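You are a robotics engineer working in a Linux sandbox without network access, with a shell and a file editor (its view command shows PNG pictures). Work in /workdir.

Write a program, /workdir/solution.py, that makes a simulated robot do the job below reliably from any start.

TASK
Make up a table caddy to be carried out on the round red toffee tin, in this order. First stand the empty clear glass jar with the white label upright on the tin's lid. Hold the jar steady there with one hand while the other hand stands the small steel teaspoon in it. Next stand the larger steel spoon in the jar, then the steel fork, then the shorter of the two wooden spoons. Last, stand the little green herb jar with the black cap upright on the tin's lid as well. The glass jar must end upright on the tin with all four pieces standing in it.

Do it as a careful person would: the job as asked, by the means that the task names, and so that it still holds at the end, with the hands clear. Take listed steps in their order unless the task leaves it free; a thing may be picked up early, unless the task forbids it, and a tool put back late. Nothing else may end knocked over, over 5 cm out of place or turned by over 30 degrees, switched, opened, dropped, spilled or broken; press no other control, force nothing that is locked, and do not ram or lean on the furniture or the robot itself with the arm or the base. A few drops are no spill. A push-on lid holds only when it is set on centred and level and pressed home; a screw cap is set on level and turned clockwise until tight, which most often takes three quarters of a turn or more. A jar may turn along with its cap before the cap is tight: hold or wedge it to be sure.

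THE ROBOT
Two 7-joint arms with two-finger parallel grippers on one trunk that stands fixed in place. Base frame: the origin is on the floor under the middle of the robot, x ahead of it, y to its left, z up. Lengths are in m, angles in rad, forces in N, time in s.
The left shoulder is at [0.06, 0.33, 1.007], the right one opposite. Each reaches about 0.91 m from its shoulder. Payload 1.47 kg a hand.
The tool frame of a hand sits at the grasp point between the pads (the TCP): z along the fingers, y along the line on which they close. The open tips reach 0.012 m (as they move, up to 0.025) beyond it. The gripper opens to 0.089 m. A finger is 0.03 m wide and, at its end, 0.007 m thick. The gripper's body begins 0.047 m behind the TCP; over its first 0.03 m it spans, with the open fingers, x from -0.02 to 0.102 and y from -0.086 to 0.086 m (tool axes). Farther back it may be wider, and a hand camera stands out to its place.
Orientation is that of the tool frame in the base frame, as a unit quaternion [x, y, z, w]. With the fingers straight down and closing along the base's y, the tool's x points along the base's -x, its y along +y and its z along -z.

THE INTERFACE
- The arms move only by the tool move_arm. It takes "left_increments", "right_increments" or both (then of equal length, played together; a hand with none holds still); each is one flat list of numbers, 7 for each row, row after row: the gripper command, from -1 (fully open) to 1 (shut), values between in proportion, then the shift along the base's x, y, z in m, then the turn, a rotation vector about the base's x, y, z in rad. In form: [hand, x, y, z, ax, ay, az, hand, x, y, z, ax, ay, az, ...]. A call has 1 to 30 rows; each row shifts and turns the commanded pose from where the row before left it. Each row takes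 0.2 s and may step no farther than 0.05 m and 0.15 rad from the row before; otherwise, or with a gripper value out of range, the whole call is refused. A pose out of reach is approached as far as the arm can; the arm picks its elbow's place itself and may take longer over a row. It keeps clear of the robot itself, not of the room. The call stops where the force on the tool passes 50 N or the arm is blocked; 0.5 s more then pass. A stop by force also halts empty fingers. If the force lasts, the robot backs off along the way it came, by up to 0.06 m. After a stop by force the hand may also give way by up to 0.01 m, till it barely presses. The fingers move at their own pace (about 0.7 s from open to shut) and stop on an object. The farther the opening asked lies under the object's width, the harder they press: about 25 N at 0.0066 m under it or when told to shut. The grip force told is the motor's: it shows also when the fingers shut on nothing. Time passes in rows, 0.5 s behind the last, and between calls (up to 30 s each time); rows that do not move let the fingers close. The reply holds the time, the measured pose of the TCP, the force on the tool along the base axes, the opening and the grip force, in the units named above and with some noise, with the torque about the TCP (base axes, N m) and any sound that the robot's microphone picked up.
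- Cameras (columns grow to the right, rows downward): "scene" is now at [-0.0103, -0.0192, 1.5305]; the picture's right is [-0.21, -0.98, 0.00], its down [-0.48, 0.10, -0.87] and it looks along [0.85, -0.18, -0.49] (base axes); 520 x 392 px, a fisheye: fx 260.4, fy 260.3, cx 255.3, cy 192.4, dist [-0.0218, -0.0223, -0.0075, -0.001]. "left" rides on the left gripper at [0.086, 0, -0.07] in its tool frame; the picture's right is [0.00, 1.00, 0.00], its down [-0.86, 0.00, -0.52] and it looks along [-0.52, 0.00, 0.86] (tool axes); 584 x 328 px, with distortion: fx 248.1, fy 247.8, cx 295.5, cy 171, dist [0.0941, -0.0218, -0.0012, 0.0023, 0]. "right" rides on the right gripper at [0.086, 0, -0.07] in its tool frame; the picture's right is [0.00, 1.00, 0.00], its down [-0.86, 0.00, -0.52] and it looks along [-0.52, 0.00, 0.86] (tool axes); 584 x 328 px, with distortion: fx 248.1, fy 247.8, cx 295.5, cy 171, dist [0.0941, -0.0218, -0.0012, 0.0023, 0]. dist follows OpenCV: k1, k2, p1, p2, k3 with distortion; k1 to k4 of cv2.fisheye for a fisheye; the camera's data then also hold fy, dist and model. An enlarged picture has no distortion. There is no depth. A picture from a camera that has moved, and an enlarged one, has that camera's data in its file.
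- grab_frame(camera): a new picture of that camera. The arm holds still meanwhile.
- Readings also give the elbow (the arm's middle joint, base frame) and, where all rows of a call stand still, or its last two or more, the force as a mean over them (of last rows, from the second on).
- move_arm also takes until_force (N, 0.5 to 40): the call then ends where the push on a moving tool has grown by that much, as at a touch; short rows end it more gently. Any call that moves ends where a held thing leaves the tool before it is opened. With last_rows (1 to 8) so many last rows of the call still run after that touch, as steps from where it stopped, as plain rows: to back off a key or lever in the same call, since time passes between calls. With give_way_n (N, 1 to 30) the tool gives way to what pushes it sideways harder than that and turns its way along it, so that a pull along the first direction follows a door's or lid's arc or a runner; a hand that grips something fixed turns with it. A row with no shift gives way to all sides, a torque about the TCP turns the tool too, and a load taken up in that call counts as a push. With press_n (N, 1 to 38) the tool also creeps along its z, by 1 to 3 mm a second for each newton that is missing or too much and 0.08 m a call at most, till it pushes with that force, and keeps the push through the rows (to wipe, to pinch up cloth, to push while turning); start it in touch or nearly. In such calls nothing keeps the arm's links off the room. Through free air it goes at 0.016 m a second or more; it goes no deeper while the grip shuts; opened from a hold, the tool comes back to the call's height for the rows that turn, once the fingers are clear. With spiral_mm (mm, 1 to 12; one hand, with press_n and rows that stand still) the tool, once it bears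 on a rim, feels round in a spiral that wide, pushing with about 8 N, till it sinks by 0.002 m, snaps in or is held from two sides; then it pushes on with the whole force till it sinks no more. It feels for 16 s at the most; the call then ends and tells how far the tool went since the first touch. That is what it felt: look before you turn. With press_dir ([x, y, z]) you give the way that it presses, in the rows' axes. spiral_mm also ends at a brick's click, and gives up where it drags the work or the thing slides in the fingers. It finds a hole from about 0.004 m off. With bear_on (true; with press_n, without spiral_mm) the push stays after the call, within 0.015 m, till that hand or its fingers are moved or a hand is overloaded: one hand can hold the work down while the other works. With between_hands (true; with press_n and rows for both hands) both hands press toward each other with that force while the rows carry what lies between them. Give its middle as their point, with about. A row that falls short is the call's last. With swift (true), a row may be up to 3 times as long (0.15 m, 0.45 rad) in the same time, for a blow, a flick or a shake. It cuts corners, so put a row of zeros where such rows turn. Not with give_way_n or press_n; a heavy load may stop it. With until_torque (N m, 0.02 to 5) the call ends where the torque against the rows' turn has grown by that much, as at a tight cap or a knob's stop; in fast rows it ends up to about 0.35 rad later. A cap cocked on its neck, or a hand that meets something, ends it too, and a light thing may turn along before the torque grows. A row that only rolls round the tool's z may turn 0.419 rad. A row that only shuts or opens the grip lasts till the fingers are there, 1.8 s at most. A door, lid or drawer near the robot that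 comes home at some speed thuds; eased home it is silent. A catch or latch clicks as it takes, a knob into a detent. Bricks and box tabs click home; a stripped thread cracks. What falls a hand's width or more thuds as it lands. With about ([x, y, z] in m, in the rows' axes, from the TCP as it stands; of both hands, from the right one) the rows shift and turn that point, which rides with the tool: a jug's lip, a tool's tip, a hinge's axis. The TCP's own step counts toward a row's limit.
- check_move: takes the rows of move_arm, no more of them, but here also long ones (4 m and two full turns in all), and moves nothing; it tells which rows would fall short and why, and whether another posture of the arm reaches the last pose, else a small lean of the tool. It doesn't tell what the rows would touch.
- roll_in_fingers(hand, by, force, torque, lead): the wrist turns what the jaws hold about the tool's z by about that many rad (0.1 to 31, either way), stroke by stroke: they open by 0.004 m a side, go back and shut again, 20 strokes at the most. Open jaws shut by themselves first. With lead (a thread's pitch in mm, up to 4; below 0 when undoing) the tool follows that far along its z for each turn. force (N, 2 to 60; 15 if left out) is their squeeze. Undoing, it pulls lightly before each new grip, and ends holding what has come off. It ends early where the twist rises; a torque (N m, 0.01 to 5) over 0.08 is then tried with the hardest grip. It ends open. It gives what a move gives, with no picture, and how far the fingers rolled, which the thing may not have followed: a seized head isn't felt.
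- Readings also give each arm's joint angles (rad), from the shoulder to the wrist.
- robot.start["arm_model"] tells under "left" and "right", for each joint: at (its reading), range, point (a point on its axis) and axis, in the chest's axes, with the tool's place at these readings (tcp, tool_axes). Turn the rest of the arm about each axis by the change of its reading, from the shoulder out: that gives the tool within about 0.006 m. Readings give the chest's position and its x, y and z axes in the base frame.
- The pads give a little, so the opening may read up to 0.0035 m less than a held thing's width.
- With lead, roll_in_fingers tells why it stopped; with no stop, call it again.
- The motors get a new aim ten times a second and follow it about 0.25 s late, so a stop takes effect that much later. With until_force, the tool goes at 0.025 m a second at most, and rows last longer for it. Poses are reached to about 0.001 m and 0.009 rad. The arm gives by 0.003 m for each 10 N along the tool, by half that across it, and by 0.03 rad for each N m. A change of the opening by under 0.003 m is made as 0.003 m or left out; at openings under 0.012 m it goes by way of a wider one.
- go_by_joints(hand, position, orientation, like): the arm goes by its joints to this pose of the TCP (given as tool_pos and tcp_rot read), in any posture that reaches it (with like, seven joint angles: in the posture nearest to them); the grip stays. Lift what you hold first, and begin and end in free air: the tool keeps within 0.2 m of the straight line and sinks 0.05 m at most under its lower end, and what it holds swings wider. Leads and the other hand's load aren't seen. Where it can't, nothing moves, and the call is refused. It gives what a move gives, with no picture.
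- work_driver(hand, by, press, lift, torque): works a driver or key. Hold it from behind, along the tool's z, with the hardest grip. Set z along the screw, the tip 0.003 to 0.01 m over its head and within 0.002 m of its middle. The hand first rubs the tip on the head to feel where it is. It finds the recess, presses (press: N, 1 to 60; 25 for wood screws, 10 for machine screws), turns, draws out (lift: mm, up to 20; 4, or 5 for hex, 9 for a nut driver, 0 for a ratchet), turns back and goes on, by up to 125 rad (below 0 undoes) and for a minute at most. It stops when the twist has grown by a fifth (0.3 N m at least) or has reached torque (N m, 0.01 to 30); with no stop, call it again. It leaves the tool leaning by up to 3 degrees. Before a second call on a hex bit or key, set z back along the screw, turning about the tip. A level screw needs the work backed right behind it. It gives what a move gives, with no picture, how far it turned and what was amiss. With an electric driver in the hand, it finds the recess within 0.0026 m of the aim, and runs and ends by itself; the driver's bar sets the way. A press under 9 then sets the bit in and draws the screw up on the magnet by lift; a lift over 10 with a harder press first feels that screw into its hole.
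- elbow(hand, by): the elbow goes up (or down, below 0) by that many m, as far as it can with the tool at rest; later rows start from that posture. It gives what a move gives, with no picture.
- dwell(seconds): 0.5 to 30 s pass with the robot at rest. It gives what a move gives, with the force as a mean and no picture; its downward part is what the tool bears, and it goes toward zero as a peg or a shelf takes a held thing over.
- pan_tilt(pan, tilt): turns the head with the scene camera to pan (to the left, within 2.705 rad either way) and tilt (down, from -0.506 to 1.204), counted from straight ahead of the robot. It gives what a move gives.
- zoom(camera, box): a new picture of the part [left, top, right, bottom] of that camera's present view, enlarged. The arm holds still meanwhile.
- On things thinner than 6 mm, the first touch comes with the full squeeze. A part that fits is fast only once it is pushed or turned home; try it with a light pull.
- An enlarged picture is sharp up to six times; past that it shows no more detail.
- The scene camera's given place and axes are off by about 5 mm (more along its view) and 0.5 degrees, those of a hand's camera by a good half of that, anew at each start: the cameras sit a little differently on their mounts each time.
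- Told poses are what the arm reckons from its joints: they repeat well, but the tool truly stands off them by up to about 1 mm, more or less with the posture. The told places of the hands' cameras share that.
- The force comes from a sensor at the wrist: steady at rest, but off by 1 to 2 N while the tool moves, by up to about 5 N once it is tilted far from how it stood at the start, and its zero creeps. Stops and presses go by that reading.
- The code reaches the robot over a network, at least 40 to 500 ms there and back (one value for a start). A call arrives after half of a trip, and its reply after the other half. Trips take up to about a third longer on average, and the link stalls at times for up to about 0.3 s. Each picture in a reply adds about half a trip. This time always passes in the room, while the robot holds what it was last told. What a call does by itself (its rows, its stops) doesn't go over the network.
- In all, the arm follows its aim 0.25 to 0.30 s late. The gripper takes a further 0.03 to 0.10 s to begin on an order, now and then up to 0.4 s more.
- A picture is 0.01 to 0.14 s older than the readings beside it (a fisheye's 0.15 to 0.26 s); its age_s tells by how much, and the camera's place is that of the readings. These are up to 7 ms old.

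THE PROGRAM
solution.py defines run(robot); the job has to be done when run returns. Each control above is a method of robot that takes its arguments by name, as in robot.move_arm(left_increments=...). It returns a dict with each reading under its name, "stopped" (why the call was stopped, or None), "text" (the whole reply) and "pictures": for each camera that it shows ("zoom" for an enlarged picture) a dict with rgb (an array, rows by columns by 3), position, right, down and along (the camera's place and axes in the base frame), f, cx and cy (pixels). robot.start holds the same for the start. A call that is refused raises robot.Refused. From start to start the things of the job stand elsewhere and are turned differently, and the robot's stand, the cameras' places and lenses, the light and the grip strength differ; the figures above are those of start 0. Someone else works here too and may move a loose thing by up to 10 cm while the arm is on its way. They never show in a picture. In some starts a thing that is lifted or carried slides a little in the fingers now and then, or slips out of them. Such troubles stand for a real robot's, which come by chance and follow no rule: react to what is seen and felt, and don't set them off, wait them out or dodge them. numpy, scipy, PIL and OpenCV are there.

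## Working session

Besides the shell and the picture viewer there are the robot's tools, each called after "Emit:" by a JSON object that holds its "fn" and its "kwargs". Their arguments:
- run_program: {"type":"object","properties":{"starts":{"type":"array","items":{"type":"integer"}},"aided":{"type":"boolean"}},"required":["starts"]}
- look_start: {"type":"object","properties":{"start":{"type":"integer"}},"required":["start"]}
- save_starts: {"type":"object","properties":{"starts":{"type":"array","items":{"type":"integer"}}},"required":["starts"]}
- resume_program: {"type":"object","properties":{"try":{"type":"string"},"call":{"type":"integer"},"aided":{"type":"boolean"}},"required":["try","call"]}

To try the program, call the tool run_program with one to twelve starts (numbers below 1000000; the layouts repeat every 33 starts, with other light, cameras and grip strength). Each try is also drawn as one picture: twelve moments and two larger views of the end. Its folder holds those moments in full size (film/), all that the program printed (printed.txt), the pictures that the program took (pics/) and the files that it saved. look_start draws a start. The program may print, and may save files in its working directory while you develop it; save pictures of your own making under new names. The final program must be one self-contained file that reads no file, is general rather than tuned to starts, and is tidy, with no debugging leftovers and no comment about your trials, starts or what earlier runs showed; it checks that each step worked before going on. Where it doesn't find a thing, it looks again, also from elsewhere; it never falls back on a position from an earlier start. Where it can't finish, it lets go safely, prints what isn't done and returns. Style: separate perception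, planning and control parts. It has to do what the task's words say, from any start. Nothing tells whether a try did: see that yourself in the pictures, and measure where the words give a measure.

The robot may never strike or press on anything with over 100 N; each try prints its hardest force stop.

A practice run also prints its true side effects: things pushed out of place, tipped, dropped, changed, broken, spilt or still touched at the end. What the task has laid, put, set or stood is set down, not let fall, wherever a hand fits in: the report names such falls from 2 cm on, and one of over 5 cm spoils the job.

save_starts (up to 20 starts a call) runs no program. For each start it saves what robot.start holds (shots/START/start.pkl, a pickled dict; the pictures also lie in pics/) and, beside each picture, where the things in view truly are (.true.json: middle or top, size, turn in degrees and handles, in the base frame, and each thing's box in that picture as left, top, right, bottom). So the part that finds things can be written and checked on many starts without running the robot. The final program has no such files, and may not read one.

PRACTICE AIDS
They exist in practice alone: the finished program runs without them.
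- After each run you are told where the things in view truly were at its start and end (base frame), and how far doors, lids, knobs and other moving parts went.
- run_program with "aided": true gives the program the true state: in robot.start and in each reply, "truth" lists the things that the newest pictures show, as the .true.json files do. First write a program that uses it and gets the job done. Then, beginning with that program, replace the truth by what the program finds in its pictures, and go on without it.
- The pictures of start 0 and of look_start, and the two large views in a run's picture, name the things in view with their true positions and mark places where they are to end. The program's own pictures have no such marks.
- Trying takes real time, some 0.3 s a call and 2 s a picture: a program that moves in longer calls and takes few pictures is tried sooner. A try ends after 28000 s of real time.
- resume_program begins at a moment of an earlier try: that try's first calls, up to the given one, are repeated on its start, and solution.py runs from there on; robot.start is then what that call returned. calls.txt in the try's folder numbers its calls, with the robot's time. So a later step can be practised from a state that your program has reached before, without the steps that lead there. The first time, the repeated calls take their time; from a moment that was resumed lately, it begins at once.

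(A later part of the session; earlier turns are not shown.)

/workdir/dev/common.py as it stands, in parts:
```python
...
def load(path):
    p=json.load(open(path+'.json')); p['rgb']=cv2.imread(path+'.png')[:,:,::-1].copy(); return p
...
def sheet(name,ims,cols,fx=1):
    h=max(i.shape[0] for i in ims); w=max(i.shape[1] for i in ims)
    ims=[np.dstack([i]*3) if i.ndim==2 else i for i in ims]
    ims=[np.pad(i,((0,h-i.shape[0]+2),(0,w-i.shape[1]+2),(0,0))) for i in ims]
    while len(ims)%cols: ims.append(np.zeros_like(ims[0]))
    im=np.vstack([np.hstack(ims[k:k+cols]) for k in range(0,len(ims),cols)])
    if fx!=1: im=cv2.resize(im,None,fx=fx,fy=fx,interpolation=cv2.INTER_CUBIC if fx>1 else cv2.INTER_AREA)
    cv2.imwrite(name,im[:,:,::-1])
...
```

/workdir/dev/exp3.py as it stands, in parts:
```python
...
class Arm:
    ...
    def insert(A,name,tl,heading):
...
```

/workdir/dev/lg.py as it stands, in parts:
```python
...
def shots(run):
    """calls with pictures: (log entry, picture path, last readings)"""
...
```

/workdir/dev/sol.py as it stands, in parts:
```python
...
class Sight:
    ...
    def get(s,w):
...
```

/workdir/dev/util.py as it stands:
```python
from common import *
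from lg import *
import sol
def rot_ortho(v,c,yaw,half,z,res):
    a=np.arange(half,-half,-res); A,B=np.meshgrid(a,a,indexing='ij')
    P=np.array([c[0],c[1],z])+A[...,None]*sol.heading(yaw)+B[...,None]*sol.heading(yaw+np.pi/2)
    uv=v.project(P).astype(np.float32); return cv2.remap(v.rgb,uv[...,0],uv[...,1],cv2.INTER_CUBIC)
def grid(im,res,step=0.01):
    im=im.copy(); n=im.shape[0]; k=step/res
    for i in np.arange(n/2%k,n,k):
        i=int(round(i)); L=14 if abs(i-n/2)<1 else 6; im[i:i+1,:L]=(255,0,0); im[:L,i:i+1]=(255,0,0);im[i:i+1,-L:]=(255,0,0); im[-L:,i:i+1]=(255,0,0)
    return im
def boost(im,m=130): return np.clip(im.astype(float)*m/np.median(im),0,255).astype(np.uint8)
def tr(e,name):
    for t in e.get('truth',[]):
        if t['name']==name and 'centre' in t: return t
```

Emit:
{"fn": "run_program", "kwargs": {"starts": [36,38,41,43,45,48,50,53,56,59,62,65], "aided": true}}

```text
start 36: the program ran to its end; ended at 45 s after 27 calls; force stops 0; side effects: none; picture: runs/011_start36/film.png
truly, at the start (base frame, m): glass jar middle [0.734, -0.186, 0.967], turned -98.0 degrees; tin of toffees middle [0.48, -0.03, 0.949], turned -90.0 degrees; teaspoon middle [0.528, -0.162, 0.917], turned -1.0 degrees; spoon middle [0.455, 0.19, 0.919], turned -90.0 degrees; fork middle [0.52, 0.2, 0.921], turned -90.0 degrees; short wooden spoon middle [0.39, 0.2, 0.916], turned 0.0 degrees; spice jar middle [0.384, -0.175, 0.959], turned -152.0 degrees; salt lid middle [0.678, -0.062, 1.048], turned -142.0 degrees; blender plug middle [0.612, 0.107, 0.927], turned -58.0 degrees
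truly, at the end (base frame, m): glass jar middle [0.734, -0.186, 0.967], turned -98.0 degrees; tin of toffees middle [0.48, -0.03, 0.949], turned -90.0 degrees; teaspoon middle [0.528, -0.162, 0.917], turned -1.0 degrees; glass jar top [0.734, -0.186, 0.914], turned -98.0 degrees; spoon middle [0.455, 0.19, 0.919], turned -90.0 degrees; fork middle [0.52, 0.2, 0.921], turned -90.0 degrees; short wooden spoon middle [0.39, 0.2, 0.916], turned 0.0 degrees; spice jar middle [0.384, -0.175, 0.959], turned -152.0 degrees; scouring sponge middle [0.58, 0.36, 0.924]; salt lid middle [0.678, -0.062, 1.048], turned -142.0 degrees; blender plug middle [0.612, 0.107, 0.927], turned -58.0 degrees; salt canister middle [0.678, -0.062, 0.981], turned -142.0 degrees; lime middle [0.696, 0.262, 0.96], turned -89.0 degrees; courgette middle [0.731, 0.182, 0.95], turned -90.0 degrees; icing sugar tub middle [0.745, -0.047, 0.974], turned -120.0 degrees; tomato middle [0.757, 0.19, 1.12], turned 61.0 degrees
truly, parts that move: cutlery drawer slides from 0 (shut) to 370 (open) mm: 0 at the start, 0 to 0 on the way, 0 at the end; front left ring knob turns from 0 (shut) to 180 (open) degrees: 0 at the start, 0 to 0 on the way, 0 at the end; front right ring knob turns from 0 (shut) to 180 (open) degrees: 0 at the start, 0 to 0 on the way, 0 at the end; rear left ring knob turns from 0 (shut) to 180 (open) degrees: 0 at the start, 0 to 0 on the way, 0 at the end; rear right ring knob turns from 0 (shut) to 180 (open) degrees: 0 at the start, 0 to 0 on the way, 0 at the end; oven heat knob turns from 0 (shut) to 220 (open) degrees: 0 at the start, 0 to 0 on the way, 0 at the end; utensil drawer slides from 0 (shut) to 370 (open) mm: 0 at the start, 0 to 0 on the way, 0 at the end

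start 38: the program ran to its end; ended at 50 s after 26 calls; force stops 0; side effects: none; picture: runs/011_start38/film.png
truly, at the start (base frame, m): glass jar middle [0.685, -0.196, 0.968], turned 67.0 degrees; tin of toffees middle [0.469, -0.05, 0.949], turned -88.0 degrees; teaspoon middle [0.53, -0.18, 0.917], turned 0.0 degrees; glass jar top [0.685, -0.197, 0.915], turned 67.0 degrees; spoon middle [0.455, 0.19, 0.919], turned -90.0 degrees; fork middle [0.52, 0.2, 0.921], turned -90.0 degrees; short wooden spoon middle [0.39, 0.2, 0.916], turned 0.0 degrees; spice jar middle [0.4, -0.19, 0.959], turned -90.0 degrees; salt lid middle [0.678, -0.062, 1.048], turned -142.0 degrees; hood fan button middle [0.48, -0.3, 1.655], slid to -0.0 (shut 0.0, open 0.002); salt canister middle [0.678, -0.062, 0.981], turned -142.0 degrees
truly, at the end (base frame, m): glass jar middle [0.685, -0.196, 0.968], turned 67.0 degrees; tin of toffees middle [0.524, -0.006, 0.949], turned -91.0 degrees; teaspoon middle [0.53, -0.18, 0.917], turned 0.0 degrees; glass jar top [0.685, -0.197, 0.915], turned 67.0 degrees; spoon middle [0.455, 0.19, 0.919], turned -90.0 degrees; fork middle [0.52, 0.2, 0.921], turned -90.0 degrees; short wooden spoon middle [0.39, 0.2, 0.916], turned 0.0 degrees; spice jar middle [0.4, -0.19, 0.959], turned -90.0 degrees; scouring sponge middle [0.58, 0.36, 0.924]; tomato middle [0.654, 0.324, 0.954], turned 110.0 degrees; lime middle [0.696, 0.262, 0.96], turned -89.0 degrees; blender plug middle [0.612, 0.107, 0.927], turned -58.0 degrees; courgette middle [0.731, 0.182, 0.95], turned -90.0 degrees; salt lid middle [0.678, -0.062, 1.048], turned -142.0 degrees; tomato middle [0.67, 0.407, 0.955], turned 160.0 degrees; salt canister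 middle [0.678, -0.062, 0.981], turned -142.0 degrees
truly, parts that move: hood fan button slides from 0 (shut) to 2 (open) mm: -0 at the start, -0 to -0 on the way, -0 at the end; front left ring knob turns from 0 (shut) to 180 (open) degrees: 0 at the start, 0 to 0 on the way, 0 at the end; front right ring knob turns from 0 (shut) to 180 (open) degrees: 0 at the start, 0 to 0 on the way, 0 at the end; rear left ring knob turns from 0 (shut) to 180 (open) degrees: 0 at the start, 0 to 0 on the way, 0 at the end; rear right ring knob turns from 0 (shut) to 180 (open) degrees: 0 at the start, 0 to 0 on the way, 0 at the end; utensil drawer slides from 0 (shut) to 370 (open) mm: 0 at the start, 0 to 0 on the way, 0 at the end

start 41: the program ran to its end; ended at 49 s after 25 calls; force stops 0; side effects: none; picture: runs/011_start41/film.png
truly, at the start (base frame, m): glass jar middle [0.698, -0.144, 0.968], turned 40.0 degrees; tin of toffees middle [0.46, 0.008, 0.949], turned -4.0 degrees; teaspoon middle [0.53, -0.13, 0.917], turned 0.0 degrees; glass jar top [0.698, -0.145, 0.915], turned 40.0 degrees; spoon middle [0.455, 0.24, 0.919], turned -90.0 degrees; fork middle [0.533, 0.231, 0.921], turned 90.0 degrees; short wooden spoon middle [0.39, 0.25, 0.916], turned 0.0 degrees; spice jar middle [0.381, -0.149, 0.959], turned -14.0 degrees; rear right ring knob middle [0.364, -0.568, 0.812], turned to 0.0 degrees (shut 0.0, open 180.0); oven heat knob middle [0.364, -0.64, 0.812], turned to 0.0 degrees (shut 0.0, open 220.0); rear left ring knob middle [0.364, -0.496, 0.812], turned to 0.0 degrees (shut 0.0, open 180.0); oven lamp knob middle [0.364, -0.712, 0.812], turned to 0.0 degrees (shut 0.0, open 60.0); front right ring knob middle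 [0.364, -0.424, 0.812], turned to 0.0 degrees (shut 0.0, open 180.0); cooling rack middle [0.728, -0.547, 0.957], turned -90.0 degrees; rye loaf middle [0.75, -0.546, 1.03]
truly, at the end (base frame, m): glass jar middle [0.698, -0.144, 0.968], turned 40.0 degrees; tin of toffees middle [0.46, 0.008, 0.949], turned -4.0 degrees; teaspoon middle [0.53, -0.13, 0.917], turned 0.0 degrees; glass jar top [0.698, -0.145, 0.915], turned 40.0 degrees; spoon middle [0.455, 0.24, 0.919], turned -90.0 degrees; fork middle [0.533, 0.231, 0.921], turned 90.0 degrees; short wooden spoon middle [0.39, 0.25, 0.916], turned 0.0 degrees; spice jar middle [0.381, -0.149, 0.959], turned -14.0 degrees; blender plug middle [0.612, 0.157, 0.927], turned -58.0 degrees; courgette middle [0.731, 0.232, 0.95], turned -90.0 degrees; lime middle [0.696, 0.312, 0.96], turned -89.0 degrees; tomato middle [0.654, 0.374, 0.954], turned 110.0 degrees; salt lid middle [0.678, -0.012, 1.048], turned -142.0 degrees; salt canister middle [0.678, -0.012, 0.981], turned -142.0 degrees; scouring sponge middle [0.58, 0.41, 0.924]; slotted wooden block middle [0.746, 0.105, 1.008], turned -90.0 degrees
truly, parts that move: rear right ring knob turns from 0 (shut) to 180 (open) degrees: 0 at the start, 0 to 0 on the way, 0 at the end; oven heat knob turns from 0 (shut) to 220 (open) degrees: 0 at the start, 0 to 0 on the way, 0 at the end; rear left ring knob turns from 0 (shut) to 180 (open) degrees: 0 at the start, 0 to 0 on the way, 0 at the end; oven lamp knob turns from 0 (shut) to 60 (open) degrees: 0 at the start, 0 to 0 on the way, 0 at the end; front right ring knob turns from 0 (shut) to 180 (open) degrees: 0 at the start, 0 to 0 on the way, 0 at the end; front left ring knob turns from 0 (shut)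 to 180 (open) degrees: 0 at the start, 0 to 0 on the way, 0 at the end; utensil drawer slides from 0 (shut) to 370 (open) mm: 0 at the start, 0 to 0 on the way, 0 at the end

start 43: the program ran to its end; ended at 50 s after 25 calls; force stops 0; side effects: none; picture: runs/011_start43/film.png
truly, at the start (base frame, m): glass jar middle [0.685, -0.168, 0.967], turned -9.0 degrees; tin of toffees middle [0.48, -0.03, 0.949], turned -90.0 degrees; teaspoon middle [0.53, -0.18, 0.917], turned 0.0 degrees; glass jar top [0.685, -0.168, 0.914], turned -9.0 degrees; spoon middle [0.455, 0.19, 0.919], turned -90.0 degrees; fork middle [0.52, 0.2, 0.921], turned -90.0 degrees; short wooden spoon middle [0.39, 0.2, 0.916], turned 0.0 degrees; spice jar middle [0.394, -0.206, 0.959], turned -67.0 degrees; salt lid middle [0.678, -0.062, 1.048], turned -142.0 degrees; salt canister middle [0.678, -0.062, 0.981], turned -142.0 degrees
truly, at the end (base frame, m): glass jar middle [0.685, -0.168, 0.967], turned -9.0 degrees; tin of toffees middle [0.48, -0.03, 0.949], turned -90.0 degrees; teaspoon middle [0.53, -0.18, 0.917], turned 0.0 degrees; glass jar top [0.685, -0.168, 0.914], turned -9.0 degrees; spoon middle [0.455, 0.19, 0.919], turned -90.0 degrees; fork middle [0.52, 0.2, 0.921], turned -90.0 degrees; short wooden spoon middle [0.39, 0.2, 0.916], turned 0.0 degrees; spice jar middle [0.394, -0.206, 0.959], turned -67.0 degrees; scouring sponge middle [0.58, 0.36, 0.924]; blender plug middle [0.612, 0.107, 0.927], turned -58.0 degrees; salt lid middle [0.678, -0.062, 1.048], turned -142.0 degrees; salt canister middle [0.678, -0.062, 0.981], turned -142.0 degrees; lime middle [0.696, 0.262, 0.96], turned -89.0 degrees; courgette middle [0.731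, 0.182, 0.95], turned -90.0 degrees; tomato middle [0.67, 0.407, 0.955], turned 160.0 degrees; icing sugar tub middle [0.745, -0.047, 0.974], turned -120.0 degrees
truly, parts that move: cutlery drawer slides from 0 (shut) to 370 (open) mm: 0 at the start, 0 to 0 on the way, 0 at the end; front left ring knob turns from 0 (shut) to 180 (open) degrees: 0 at the start, 0 to 0 on the way, 0 at the end; front right ring knob turns from 0 (shut) to 180 (open) degrees: 0 at the start, 0 to 0 on the way, 0 at the end; rear left ring knob turns from 0 (shut) to 180 (open) degrees: 0 at the start, 0 to 0 on the way, 0 at the end; rear right ring knob turns from 0 (shut) to 180 (open) degrees: 0 at the start, 0 to 0 on the way, 0 at the end; utensil drawer slides from 0 (shut) to 370 (open) mm: 0 at the start, 0 to 0 on the way, 0 at the end

start 45: the program ran to its end; ended at 50 s after 25 calls; force stops 0; side effects: none; picture: runs/011_start45/film.png
truly, at the start (base frame, m): glass jar middle [0.703, -0.125, 0.967], turned -7.0 degrees; tin of toffees middle [0.48, 0.02, 0.949], turned -90.0 degrees; teaspoon middle [0.53, -0.13, 0.917], turned 0.0 degrees; glass jar top [0.703, -0.125, 0.914], turned -7.0 degrees; spoon middle [0.455, 0.24, 0.919], turned -90.0 degrees; fork middle [0.52, 0.25, 0.921], turned -90.0 degrees; short wooden spoon middle [0.39, 0.25, 0.916], turned 0.0 degrees; spice jar middle [0.396, -0.117, 0.959], turned 14.0 degrees; blender plug middle [0.612, 0.157, 0.927], turned -58.0 degrees; salt lid middle [0.678, -0.012, 1.048], turned -142.0 degrees; tomato middle [0.757, 0.24, 1.12], turned 61.0 degrees; scouring sponge middle [0.58, 0.41, 0.924]
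truly, at the end (base frame, m): glass jar middle [0.703, -0.125, 0.967], turned -7.0 degrees; tin of toffees middle [0.48, 0.02, 0.949], turned -90.0 degrees; teaspoon middle [0.53, -0.13, 0.917], turned 0.0 degrees; glass jar top [0.703, -0.125, 0.914], turned -7.0 degrees; spoon middle [0.455, 0.24, 0.919], turned -90.0 degrees; fork middle [0.52, 0.25, 0.921], turned -90.0 degrees; short wooden spoon middle [0.39, 0.25, 0.916], turned 0.0 degrees; spice jar middle [0.396, -0.117, 0.959], turned 14.0 degrees; scouring sponge middle [0.58, 0.41, 0.924]; blender plug middle [0.612, 0.157, 0.927], turned -58.0 degrees; salt lid middle [0.678, -0.012, 1.048], turned -142.0 degrees; salt canister middle [0.678, -0.012, 0.981], turned -142.0 degrees; lime middle [0.696, 0.312, 0.96], turned -89.0 degrees; courgette middle [0.731, 0.232, 0.95], turned -90.0 degrees; icing sugar tub middle [0.745, 0.003, 0.974], turned -120.0 degrees; tomato middle [0.757, 0.24, 1.12], turned 61.0 degrees
truly, parts that move: front right ring knob turns from 0 (shut) to 180 (open) degrees: 0 at the start, 0 to 0 on the way, 0 at the end; front left ring knob turns from 0 (shut) to 180 (open) degrees: 0 at the start, 0 to 0 on the way, 0 at the end; rear left ring knob turns from 0 (shut) to 180 (open) degrees: 0 at the start, 0 to 0 on the way, 0 at the end; rear right ring knob turns from 0 (shut) to 180 (open) degrees: 0 at the start, 0 to 0 on the way, 0 at the end; oven heat knob turns from 0 (shut) to 220 (open) degrees: 0 at the start, 0 to 0 on the way, 0 at the end; utensil drawer slides from 0 (shut) to 370 (open) mm: 0 at the start, 0 to 0 on the way, 0 at the end

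start 48: the program ran to its end; ended at 52 s after 25 calls; force stops 0; side effects: none; picture: runs/011_start48/film.png
truly, at the start (base frame, m): glass jar middle [0.7, -0.17, 0.967], turned -170.0 degrees; tin of toffees middle [0.48, -0.03, 0.949], turned -90.0 degrees; teaspoon middle [0.565, -0.199, 0.917], turned -157.0 degrees; glass jar top [0.7, -0.17, 0.914], turned -170.0 degrees; spoon middle [0.457, 0.174, 0.919], turned 99.0 degrees; fork middle [0.52, 0.2, 0.921], turned -90.0 degrees; short wooden spoon middle [0.39, 0.2, 0.916], turned 0.0 degrees; spice jar middle [0.441, -0.208, 0.959], turned -98.0 degrees; blender plug middle [0.612, 0.107, 0.927], turned -58.0 degrees; salt lid middle [0.678, -0.062, 1.048], turned -142.0 degrees; salt canister middle [0.678, -0.062, 0.981], turned -142.0 degrees; scouring sponge middle [0.58, 0.36, 0.924]; lime middle [0.696, 0.262, 0.96], turned -89.0 degrees; tomato middle [0.654, 0.324, 0.954], turned 110.0 degrees; courgette middle [0.731, 0.182, 0.95], turned -90.0 degrees; slotted wooden block middle [0.746, 0.055, 1.008], turned -90.0 degrees
truly, at the end (base frame, m): glass jar middle [0.7, -0.17, 0.967], turned -170.0 degrees; tin of toffees middle [0.48, -0.03, 0.949], turned -90.0 degrees; teaspoon middle [0.565, -0.199, 0.917], turned -157.0 degrees; glass jar top [0.7, -0.17, 0.914], turned -170.0 degrees; spoon middle [0.457, 0.174, 0.919], turned 99.0 degrees; fork middle [0.52, 0.2, 0.921], turned -90.0 degrees; short wooden spoon middle [0.39, 0.2, 0.916], turned 0.0 degrees; spice jar middle [0.441, -0.208, 0.959], turned -98.0 degrees; salt lid middle [0.678, -0.062, 1.048], turned -142.0 degrees; salt canister middle [0.678, -0.062, 0.981], turned -142.0 degrees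; blender plug middle [0.612, 0.107, 0.927], turned -58.0 degrees; icing sugar tub middle [0.745, -0.047, 0.974], turned -120.0 degrees; flat grater middle [0.81, -0.146, 1.061], turned -114.0 degrees; utensil pot middle [0.85, -0.175, 1.0], turned -90.0 degrees; lime middle [0.696, 0.262, 0.96], turned -89.0 degrees; scouring sponge middle [0.58, 0.36, 0.924]
truly, parts that move: cutlery drawer slides from 0 (shut) to 370 (open) mm: 0 at the start, 0 to 0 on the way, 0 at the end; front left ring knob turns from 0 (shut) to 180 (open) degrees: 0 at the start, 0 to 0 on the way, 0 at the end; front right ring knob turns from 0 (shut) to 180 (open) degrees: 0 at the start, 0 to 0 on the way, 0 at the end; rear left ring knob turns from 0 (shut) to 180 (open) degrees: 0 at the start, 0 to 0 on the way, 0 at the end; rear right ring knob turns from 0 (shut) to 180 (open) degrees: 0 at the start, 0 to 0 on the way, 0 at the end

start 50: the program ran to its end; ended at 45 s after 25 calls; force stops 0; side effects: none; picture: runs/011_start50/film.png
truly, at the start (base frame, m): glass jar middle [0.617, -0.131, 0.967], turned 74.0 degrees; tin of toffees middle [0.43, 0.02, 0.949], turned -90.0 degrees; teaspoon middle [0.48, -0.13, 0.917], turned 0.0 degrees; glass jar top [0.617, -0.131, 0.914], turned 74.0 degrees; spoon middle [0.405, 0.24, 0.919], turned -90.0 degrees; fork middle [0.47, 0.25, 0.921], turned -90.0 degrees; short wooden spoon middle [0.34, 0.25, 0.916], turned 0.0 degrees; spice jar middle [0.353, -0.123, 0.959], turned 49.0 degrees; blender plug middle [0.562, 0.157, 0.927], turned -58.0 degrees; salt lid middle [0.628, -0.012, 1.048], turned -142.0 degrees; salt canister middle [0.628, -0.012, 0.981], turned -142.0 degrees; lime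 middle [0.646, 0.312, 0.96], turned -89.0 degrees; courgette middle [0.681, 0.232, 0.95], turned -90.0 degrees; tomato middle [0.604, 0.374, 0.954], turned 110.0 degrees; scouring sponge middle [0.53, 0.41, 0.924]; slotted wooden block middle [0.696, 0.105, 1.008], turned -90.0 degrees
truly, at the end (base frame, m): glass jar middle [0.617, -0.131, 0.967], turned 74.0 degrees; tin of toffees middle [0.43, 0.02, 0.949], turned -90.0 degrees; teaspoon middle [0.48, -0.13, 0.917], turned 0.0 degrees; glass jar top [0.617, -0.131, 0.914], turned 74.0 degrees; spoon middle [0.405, 0.24, 0.919], turned -90.0 degrees; fork middle [0.47, 0.25, 0.921], turned -90.0 degrees; short wooden spoon middle [0.34, 0.25, 0.916], turned 0.0 degrees; spice jar middle [0.353, -0.123, 0.959], turned 49.0 degrees; scouring sponge middle [0.53, 0.41, 0.924]; tomato middle [0.604, 0.374, 0.954], turned 110.0 degrees; lime middle [0.646, 0.312, 0.96], turned -89.0 degrees; blender plug middle [0.562, 0.157, 0.927], turned -58.0 degrees; courgette middle [0.681, 0.232, 0.95], turned -90.0 degrees; salt lid middle [0.628, -0.012, 1.048], turned -142.0 degrees; tomato middle [0.62, 0.458, 0.955], turned 160.0 degrees; salt canister middle [0.628, -0.012, 0.981], turned -142.0 degrees
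truly, parts that move: front right ring knob turns from 0 (shut) to 180 (open) degrees: 0 at the start, 0 to 0 on the way, 0 at the end; front left ring knob turns from 0 (shut) to 180 (open) degrees: 0 at the start, 0 to 0 on the way, 0 at the end; rear left ring knob turns from 0 (shut) to 180 (open) degrees: 0 at the start, 0 to 0 on the way, 0 at the end; rear right ring knob turns from 0 (shut) to 180 (open) degrees: 0 at the start, 0 to 0 on the way, 0 at the end; utensil drawer slides from 0 (shut) to 370 (open) mm: 0 at the start, 0 to 0 on the way, 0 at the end

start 53: the program ran to its end; ended at 43 s after 25 calls; force stops 0; side effects: none; picture: runs/011_start53/film.png
truly, at the start (base frame, m): glass jar middle [0.704, -0.181, 0.967], turned -17.0 degrees; tin of toffees middle [0.48, -0.03, 0.949], turned -90.0 degrees; teaspoon middle [0.53, -0.18, 0.917], turned 0.0 degrees; glass jar top [0.704, -0.181, 0.914], turned -17.0 degrees; spoon middle [0.445, 0.243, 0.919], turned -90.0 degrees; fork middle [0.52, 0.2, 0.921], turned -90.0 degrees; short wooden spoon middle [0.39, 0.2, 0.916], turned 0.0 degrees; spice jar middle [0.419, -0.205, 0.959], turned -17.0 degrees; hood fan button middle [0.48, -0.3, 1.655], slid to -0.0 (shut 0.0, open 0.002); hood light button middle [0.48, -0.36, 1.655], slid to -0.0 (shut 0.0, open 0.002); salt lid middle [0.678, -0.062, 1.048], turned -142.0 degrees
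truly, at the end (base frame, m): glass jar middle [0.704, -0.181, 0.967], turned -17.0 degrees; tin of toffees middle [0.48, -0.03, 0.949], turned -90.0 degrees; teaspoon middle [0.53, -0.18, 0.917], turned 0.0 degrees; glass jar top [0.704, -0.181, 0.914], turned -17.0 degrees; spoon middle [0.445, 0.243, 0.919], turned -90.0 degrees; fork middle [0.52, 0.2, 0.921], turned -90.0 degrees; short wooden spoon middle [0.39, 0.2, 0.916], turned 0.0 degrees; spice jar middle [0.419, -0.205, 0.959], turned -17.0 degrees; scouring sponge middle [0.58, 0.36, 0.924]; tomato middle [0.654, 0.324, 0.954], turned 110.0 degrees; salt lid middle [0.678, -0.062, 1.048], turned -142.0 degrees; salt canister middle [0.678, -0.062, 0.981], turned -142.0 degrees; lime middle [0.696, 0.262, 0.96], turned -89.0 degrees; blender plug middle [0.612, 0.107, 0.927], turned -58.0 degrees; icing sugar tub middle [0.745, -0.047, 0.974], turned -120.0 degrees; ginger root middle [0.73, 0.341, 0.945], turned -105.0 degrees
truly, parts that move: hood fan button slides from 0 (shut) to 2 (open) mm: -0 at the start, -0 to -0 on the way, -0 at the end; hood light button slides from 0 (shut) to 2 (open) mm: -0 at the start, -0 to -0 on the way, -0 at the end; front left ring knob turns from 0 (shut) to 180 (open) degrees: 0 at the start, 0 to 0 on the way, 0 at the end; front right ring knob turns from 0 (shut) to 180 (open) degrees: 0 at the start, 0 to 0 on the way, 0 at the end; rear left ring knob turns from 0 (shut) to 180 (open) degrees: 0 at the start, 0 to 0 on the way, 0 at the end; rear right ring knob turns from 0 (shut) to 180 (open) degrees: 0 at the start, 0 to 0 on the way, 0 at the end; utensil drawer slides from 0 (shut) to 370 (open) mm: 0 at the start, 0 to 0 on the way, 0 at the end

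start 56: the program ran to its end; ended at 47 s after 25 calls; force stops 0; side effects: none; picture: runs/011_start56/film.png
truly, at the start (base frame, m): glass jar middle [0.681, -0.173, 0.967], turned -174.0 degrees; tin of toffees middle [0.48, -0.03, 0.949], turned -90.0 degrees; teaspoon middle [0.53, -0.18, 0.917], turned 0.0 degrees; glass jar top [0.681, -0.173, 0.914], turned -174.0 degrees; spoon middle [0.455, 0.19, 0.919], turned -90.0 degrees; fork middle [0.52, 0.2, 0.921], turned -90.0 degrees; short wooden spoon middle [0.39, 0.2, 0.916], turned 0.0 degrees; spice jar middle [0.417, -0.182, 0.959], turned 77.0 degrees; salt lid middle [0.678, -0.062, 1.048], turned -142.0 degrees; salt canister middle [0.678, -0.062, 0.981], turned -142.0 degrees
truly, at the end (base frame, m): glass jar middle [0.681, -0.173, 0.967], turned -174.0 degrees; tin of toffees middle [0.48, -0.03, 0.949], turned -90.0 degrees; teaspoon middle [0.53, -0.18, 0.917], turned 0.0 degrees; glass jar top [0.681, -0.173, 0.914], turned -174.0 degrees; spoon middle [0.455, 0.19, 0.919], turned -90.0 degrees; fork middle [0.52, 0.2, 0.921], turned -90.0 degrees; short wooden spoon middle [0.39, 0.2, 0.916], turned 0.0 degrees; spice jar middle [0.417, -0.182, 0.959], turned 77.0 degrees; scouring sponge middle [0.58, 0.36, 0.924]; blender plug middle [0.612, 0.107, 0.927], turned -58.0 degrees; salt lid middle [0.678, -0.062, 1.048], turned -142.0 degrees; salt canister middle [0.678, -0.062, 0.981], turned -142.0 degrees; lime middle [0.696, 0.262, 0.96], turned -89.0 degrees; courgette middle [0.731, 0.182, 0.95], turned -90.0 degrees; tomato middle [0.67, 0.407, 0.955], turned 160.0 degrees; icing sugar tub middle [0.745, -0.047, 0.974], turned -120.0 degrees
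truly, parts that move: cutlery drawer slides from 0 (shut) to 370 (open) mm: 0 at the start, 0 to 0 on the way, 0 at the end; front left ring knob turns from 0 (shut) to 180 (open) degrees: 0 at the start, 0 to 0 on the way, 0 at the end; front right ring knob turns from 0 (shut) to 180 (open) degrees: 0 at the start, 0 to 0 on the way, 0 at the end; rear left ring knob turns from 0 (shut) to 180 (open) degrees: 0 at the start, 0 to 0 on the way, 0 at the end; rear right ring knob turns from 0 (shut) to 180 (open) degrees: 0 at the start, 0 to 0 on the way, 0 at the end; utensil drawer slides from 0 (shut) to 370 (open) mm: 0 at the start, 0 to 0 on the way, 0 at the end

start 59: the program ran to its end; ended at 52 s after 26 calls; force stops 0; side effects: none; picture: runs/011_start59/film.png
truly, at the start (base frame, m): glass jar middle [0.71, -0.165, 0.967], turned 177.0 degrees; tin of toffees middle [0.48, -0.03, 0.949], turned -90.0 degrees; teaspoon middle [0.586, -0.191, 0.917], turned 148.0 degrees; glass jar top [0.71, -0.165, 0.914], turned 177.0 degrees; spoon middle [0.455, 0.19, 0.919], turned -90.0 degrees; fork middle [0.52, 0.2, 0.921], turned -90.0 degrees; short wooden spoon middle [0.39, 0.2, 0.916], turned 0.0 degrees; spice jar middle [0.466, -0.158, 0.959], turned -95.0 degrees; salt lid middle [0.678, -0.062, 1.048], turned -142.0 degrees; salt canister middle [0.678, -0.062, 0.981], turned -142.0 degrees
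truly, at the end (base frame, m): glass jar middle [0.71, -0.165, 0.967], turned 177.0 degrees; tin of toffees middle [0.48, -0.03, 0.949], turned -90.0 degrees; teaspoon middle [0.586, -0.191, 0.917], turned 148.0 degrees; glass jar top [0.71, -0.165, 0.914], turned 177.0 degrees; spoon middle [0.455, 0.19, 0.919], turned -90.0 degrees; fork middle [0.52, 0.2, 0.921], turned -90.0 degrees; short wooden spoon middle [0.39, 0.2, 0.916], turned 0.0 degrees; spice jar middle [0.466, -0.158, 0.959], turned -95.0 degrees; salt lid middle [0.678, -0.062, 1.048], turned -142.0 degrees; salt canister middle [0.678, -0.062, 0.981], turned -142.0 degrees; flat grater middle [0.81, -0.146, 1.061], turned -114.0 degrees; scouring sponge middle [0.58, 0.36, 0.924]; icing sugar tub middle [0.745, -0.047, 0.974], turned -120.0 degrees; blender plug middle [0.612, 0.107, 0.927], turned -58.0 degrees; utensil pot middle [0.85, -0.175, 1.0], turned -90.0 degrees; lime middle [0.696, 0.262, 0.96], turned -89.0 degrees
truly, parts that move: hood fan button slides from 0 (shut) to 2 (open) mm: -0 at the start, -0 to -0 on the way, -0 at the end; front left ring knob turns from 0 (shut) to 180 (open) degrees: 0 at the start, 0 to 0 on the way, 0 at the end; front right ring knob turns from 0 (shut) to 180 (open) degrees: 0 at the start, 0 to 0 on the way, 0 at the end; rear left ring knob turns from 0 (shut) to 180 (open) degrees: 0 at the start, 0 to 0 on the way, 0 at the end; rear right ring knob turns from 0 (shut) to 180 (open) degrees: 0 at the start, 0 to 0 on the way, 0 at the end

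start 62: the program ran to its end; ended at 45 s after 25 calls; force stops 0; side effects: none; picture: runs/011_start62/film.png
truly, at the start (base frame, m): glass jar middle [0.644, -0.114, 0.967], turned 177.0 degrees; tin of toffees middle [0.461, 0.012, 0.949], turned 88.0 degrees; teaspoon middle [0.455, -0.146, 0.917], turned -16.0 degrees; glass jar top [0.644, -0.114, 0.914], turned 177.0 degrees; spoon middle [0.405, 0.24, 0.919], turned -90.0 degrees; fork middle [0.47, 0.25, 0.921], turned -90.0 degrees; short wooden spoon middle [0.34, 0.25, 0.916], turned 0.0 degrees; spice jar middle [0.325, -0.087, 0.959], turned -24.0 degrees; salt lid middle [0.628, -0.012, 1.048], turned -142.0 degrees; hood fan button middle [0.43, -0.25, 1.655], slid to -0.0 (shut 0.0, open 0.002); salt canister middle [0.628, -0.012, 0.981], turned -142.0 degrees; blender plug middle [0.562, 0.157, 0.927], turned -58.0 degrees
truly, at the end (base frame, m): glass jar middle [0.644, -0.114, 0.967], turned 177.0 degrees; tin of toffees middle [0.461, 0.012, 0.949], turned 88.0 degrees; teaspoon middle [0.455, -0.146, 0.917], turned -16.0 degrees; glass jar top [0.644, -0.114, 0.914], turned 177.0 degrees; spoon middle [0.405, 0.24, 0.919], turned -90.0 degrees; fork middle [0.47, 0.25, 0.921], turned -90.0 degrees; short wooden spoon middle [0.34, 0.25, 0.916], turned 0.0 degrees; spice jar middle [0.325, -0.087, 0.959], turned -24.0 degrees; blender plug middle [0.562, 0.157, 0.927], turned -58.0 degrees; salt lid middle [0.628, -0.012, 1.048], turned -142.0 degrees; salt canister middle [0.628, -0.012, 0.981], turned -142.0 degrees; scouring sponge middle [0.53, 0.41, 0.924]; tomato middle [0.604, 0.374, 0.954], turned 110.0 degrees; icing sugar tub middle [0.695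, 0.003, 0.974], turned -120.0 degrees; lime middle [0.646, 0.312, 0.96], turned -89.0 degrees; front left ring knob middle [0.314, -0.352, 0.812], turned to 0.0 degrees (shut 0.0, open 180.0)
truly, parts that move: hood fan button slides from 0 (shut) to 2 (open) mm: -0 at the start, -0 to -0 on the way, -0 at the end; front right ring knob turns from 0 (shut) to 180 (open) degrees: 0 at the start, 0 to 0 on the way, 0 at the end; front left ring knob turns from 0 (shut) to 180 (open) degrees: 0 at the start, 0 to 0 on the way, 0 at the end; rear left ring knob turns from 0 (shut) to 180 (open) degrees: 0 at the start, 0 to 0 on the way, 0 at the end; rear right ring knob turns from 0 (shut) to 180 (open) degrees: 0 at the start, 0 to 0 on the way, 0 at the end; utensil drawer slides from 0 (shut) to 370 (open) mm: 0 at the start, 0 to 0 on the way, 0 at the end

start 65: the program ran to its end; ended at 56 s after 26 calls; force stops 0; side effects: none; picture: runs/011_start65/film.png
truly, at the start (base frame, m): glass jar middle [0.745, -0.192, 0.967], turned 41.0 degrees; tin of toffees middle [0.53, -0.03, 0.949], turned -90.0 degrees; teaspoon middle [0.58, -0.18, 0.917], turned 0.0 degrees; glass jar top [0.745, -0.192, 0.914], turned 41.0 degrees; spoon middle [0.508, 0.255, 0.919], turned -92.0 degrees; fork middle [0.57, 0.2, 0.921], turned -90.0 degrees; short wooden spoon middle [0.44, 0.2, 0.916], turned 0.0 degrees; spice jar middle [0.471, -0.183, 0.959], turned 95.0 degrees; rear right ring knob middle [0.414, -0.618, 0.812], turned to 0.0 degrees (shut 0.0, open 180.0); oven heat knob middle [0.414, -0.69, 0.812], turned to 0.0 degrees (shut 0.0, open 220.0); rear left ring knob middle [0.414, -0.546, 0.812], turned to 0.0 degrees (shut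 0.0, open 180.0); oven lamp knob middle [0.414, -0.762, 0.812], turned to 0.0 degrees (shut 0.0, open 60.0); front right ring knob middle [0.414, -0.474, 0.812], turned to 0.0 degrees (shut 0.0, open 180.0)
truly, at the end (base frame, m): glass jar middle [0.745, -0.192, 0.967], turned 41.0 degrees; tin of toffees middle [0.53, -0.03, 0.949], turned -90.0 degrees; teaspoon middle [0.58, -0.18, 0.917], turned 0.0 degrees; glass jar top [0.745, -0.192, 0.914], turned 41.0 degrees; spoon middle [0.508, 0.255, 0.919], turned -92.0 degrees; fork middle [0.57, 0.2, 0.921], turned -90.0 degrees; short wooden spoon middle [0.44, 0.2, 0.916], turned 0.0 degrees; spice jar middle [0.471, -0.183, 0.959], turned 95.0 degrees; salt lid middle [0.728, -0.062, 1.048], turned -142.0 degrees; salt canister middle [0.728, -0.062, 0.981], turned -142.0 degrees; blender plug middle [0.662, 0.107, 0.927], turned -58.0 degrees; scouring sponge middle [0.63, 0.36, 0.924]; icing sugar tub middle [0.795, -0.047, 0.974], turned -120.0 degrees; tomato middle [0.704, 0.324, 0.954], turned 110.0 degrees; flat grater middle [0.86, -0.146, 1.061], turned -114.0 degrees; apricot middle [0.693, 0.366, 0.949], turned -90.0 degrees
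truly, parts that move: rear right ring knob turns from 0 (shut) to 180 (open) degrees: 0 at the start, 0 to 0 on the way, 0 at the end; oven heat knob turns from 0 (shut) to 220 (open) degrees: 0 at the start, 0 to 0 on the way, 0 at the end; rear left ring knob turns from 0 (shut) to 180 (open) degrees: 0 at the start, 0 to 0 on the way, 0 at the end; oven lamp knob turns from 0 (shut) to 60 (open) degrees: 0 at the start, 0 to 0 on the way, 0 at the end; front right ring knob turns from 0 (shut) to 180 (open) degrees: 0 at the start, 0 to 0 on the way, 0 at the end; front left ring knob turns from 0 (shut) to 180 (open) degrees: 0 at the start, 0 to 0 on the way, 0 at the end; utensil drawer slides from 0 (shut) to 370 (open) mm: 0 at the start, 0 to 0 on the way, 0 at the end
```

```bash
cd /workdir/dev; cat > /tmp/a.py <<'E'
import sys; sys.path.insert(0,'/workdir/dev')
from util import *
ims=[];ims2=[]
for n in (36,38,41,43,45,48,50,53,56,59,62,65):
    S=shots(f'011_start{n}')
    ims.append(load(S[1][1])['rgb'][20:420]); 
    ims2.append(load(S[6][1])['rgb'][:,128:456]); ims2.append(load(S[7][1])['rgb'][:,128:456])
for e,p,l in S:
    d=load(p); print(e['n'],e['call'],e['args'],d['rgb'].shape,{k:d.get(k) for k in ('f','fy','cx','cy','dist')})
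sheet('/workdir/dev/v.png',ims,3)
sheet('/workdir/dev/v2.png',ims2,6,0.9)
E
python3 /tmp/a.py
```

```text
2 grab_frame {'camera': 'scene'} (392, 520, 3) {'f': 260.4, 'fy': 260.3, 'cx': 255.3, 'cy': 192.4, 'dist': [-0.0218, -0.0223, -0.0075, -0.001]}
6 zoom {'camera': 'scene', 'box': [217, 100, 388, 271]} (520, 520, 3) {'f': 680.6, 'fy': None, 'cx': 109.7, 'cy': 283.0, 'dist': None}
7 zoom {'camera': 'scene', 'box': [91, 121, 260, 291]} (520, 520, 3) {'f': 633.9, 'fy': None, 'cx': 507.6, 'cy': 213.8, 'dist': None}
9 grab_frame {'camera': 'right'} (328, 584, 3) {'f': 248.1, 'fy': 247.8, 'cx': 295.5, 'cy': 171.0, 'dist': [0.0941, -0.0218, -0.0012, 0.0023, 0]}
10 zoom {'camera': 'right', 'box': [0, 0, 584, 328]} (327, 584, 3) {'f': 255.9, 'fy': None, 'cx': 296.8, 'cy': 169.8, 'dist': None}
12 grab_frame {'camera': 'right'} (328, 584, 3) {'f': 248.1, 'fy': 247.8, 'cx': 295.5, 'cy': 171.0, 'dist': [0.0941, -0.0218, -0.0012, 0.0023, 0]}
13 zoom {'camera': 'right', 'box': [146, 82, 438, 246]} (327, 584, 3) {'f': 499.4, 'fy': None, 'cx': 299.5, 'cy': 177.1, 'dist': None}
15 grab_frame {'camera': 'right'} (328, 584, 3) {'f': 248.1, 'fy': 247.8, 'cx': 295.5, 'cy': 171.0, 'dist': [0.0941, -0.0218, -0.0012, 0.0023, 0]}
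18 grab_frame {'camera': 'right'} (328, 584, 3) {'f': 248.1, 'fy': 247.8, 'cx': 295.5, 'cy': 171.0, 'dist': [0.0941, -0.0218, -0.0012, 0.0023, 0]}
21 grab_frame {'camera': 'right'} (328, 584, 3) {'f': 248.1, 'fy': 247.8, 'cx': 295.5, 'cy': 171.0, 'dist': [0.0941, -0.0218, -0.0012, 0.0023, 0]}
23 grab_frame {'camera': 'left'} (328, 584, 3) {'f': 248.1, 'fy': 247.8, 'cx': 295.5, 'cy': 171.0, 'dist': [0.0941, -0.0218, -0.0012, 0.0023, 0]}
26 grab_frame {'camera': 'left'} (328, 584, 3) {'f': 248.1, 'fy': 247.8, 'cx': 295.5, 'cy': 171.0, 'dist': [0.0941, -0.0218, -0.0012, 0.0023, 0]}
```

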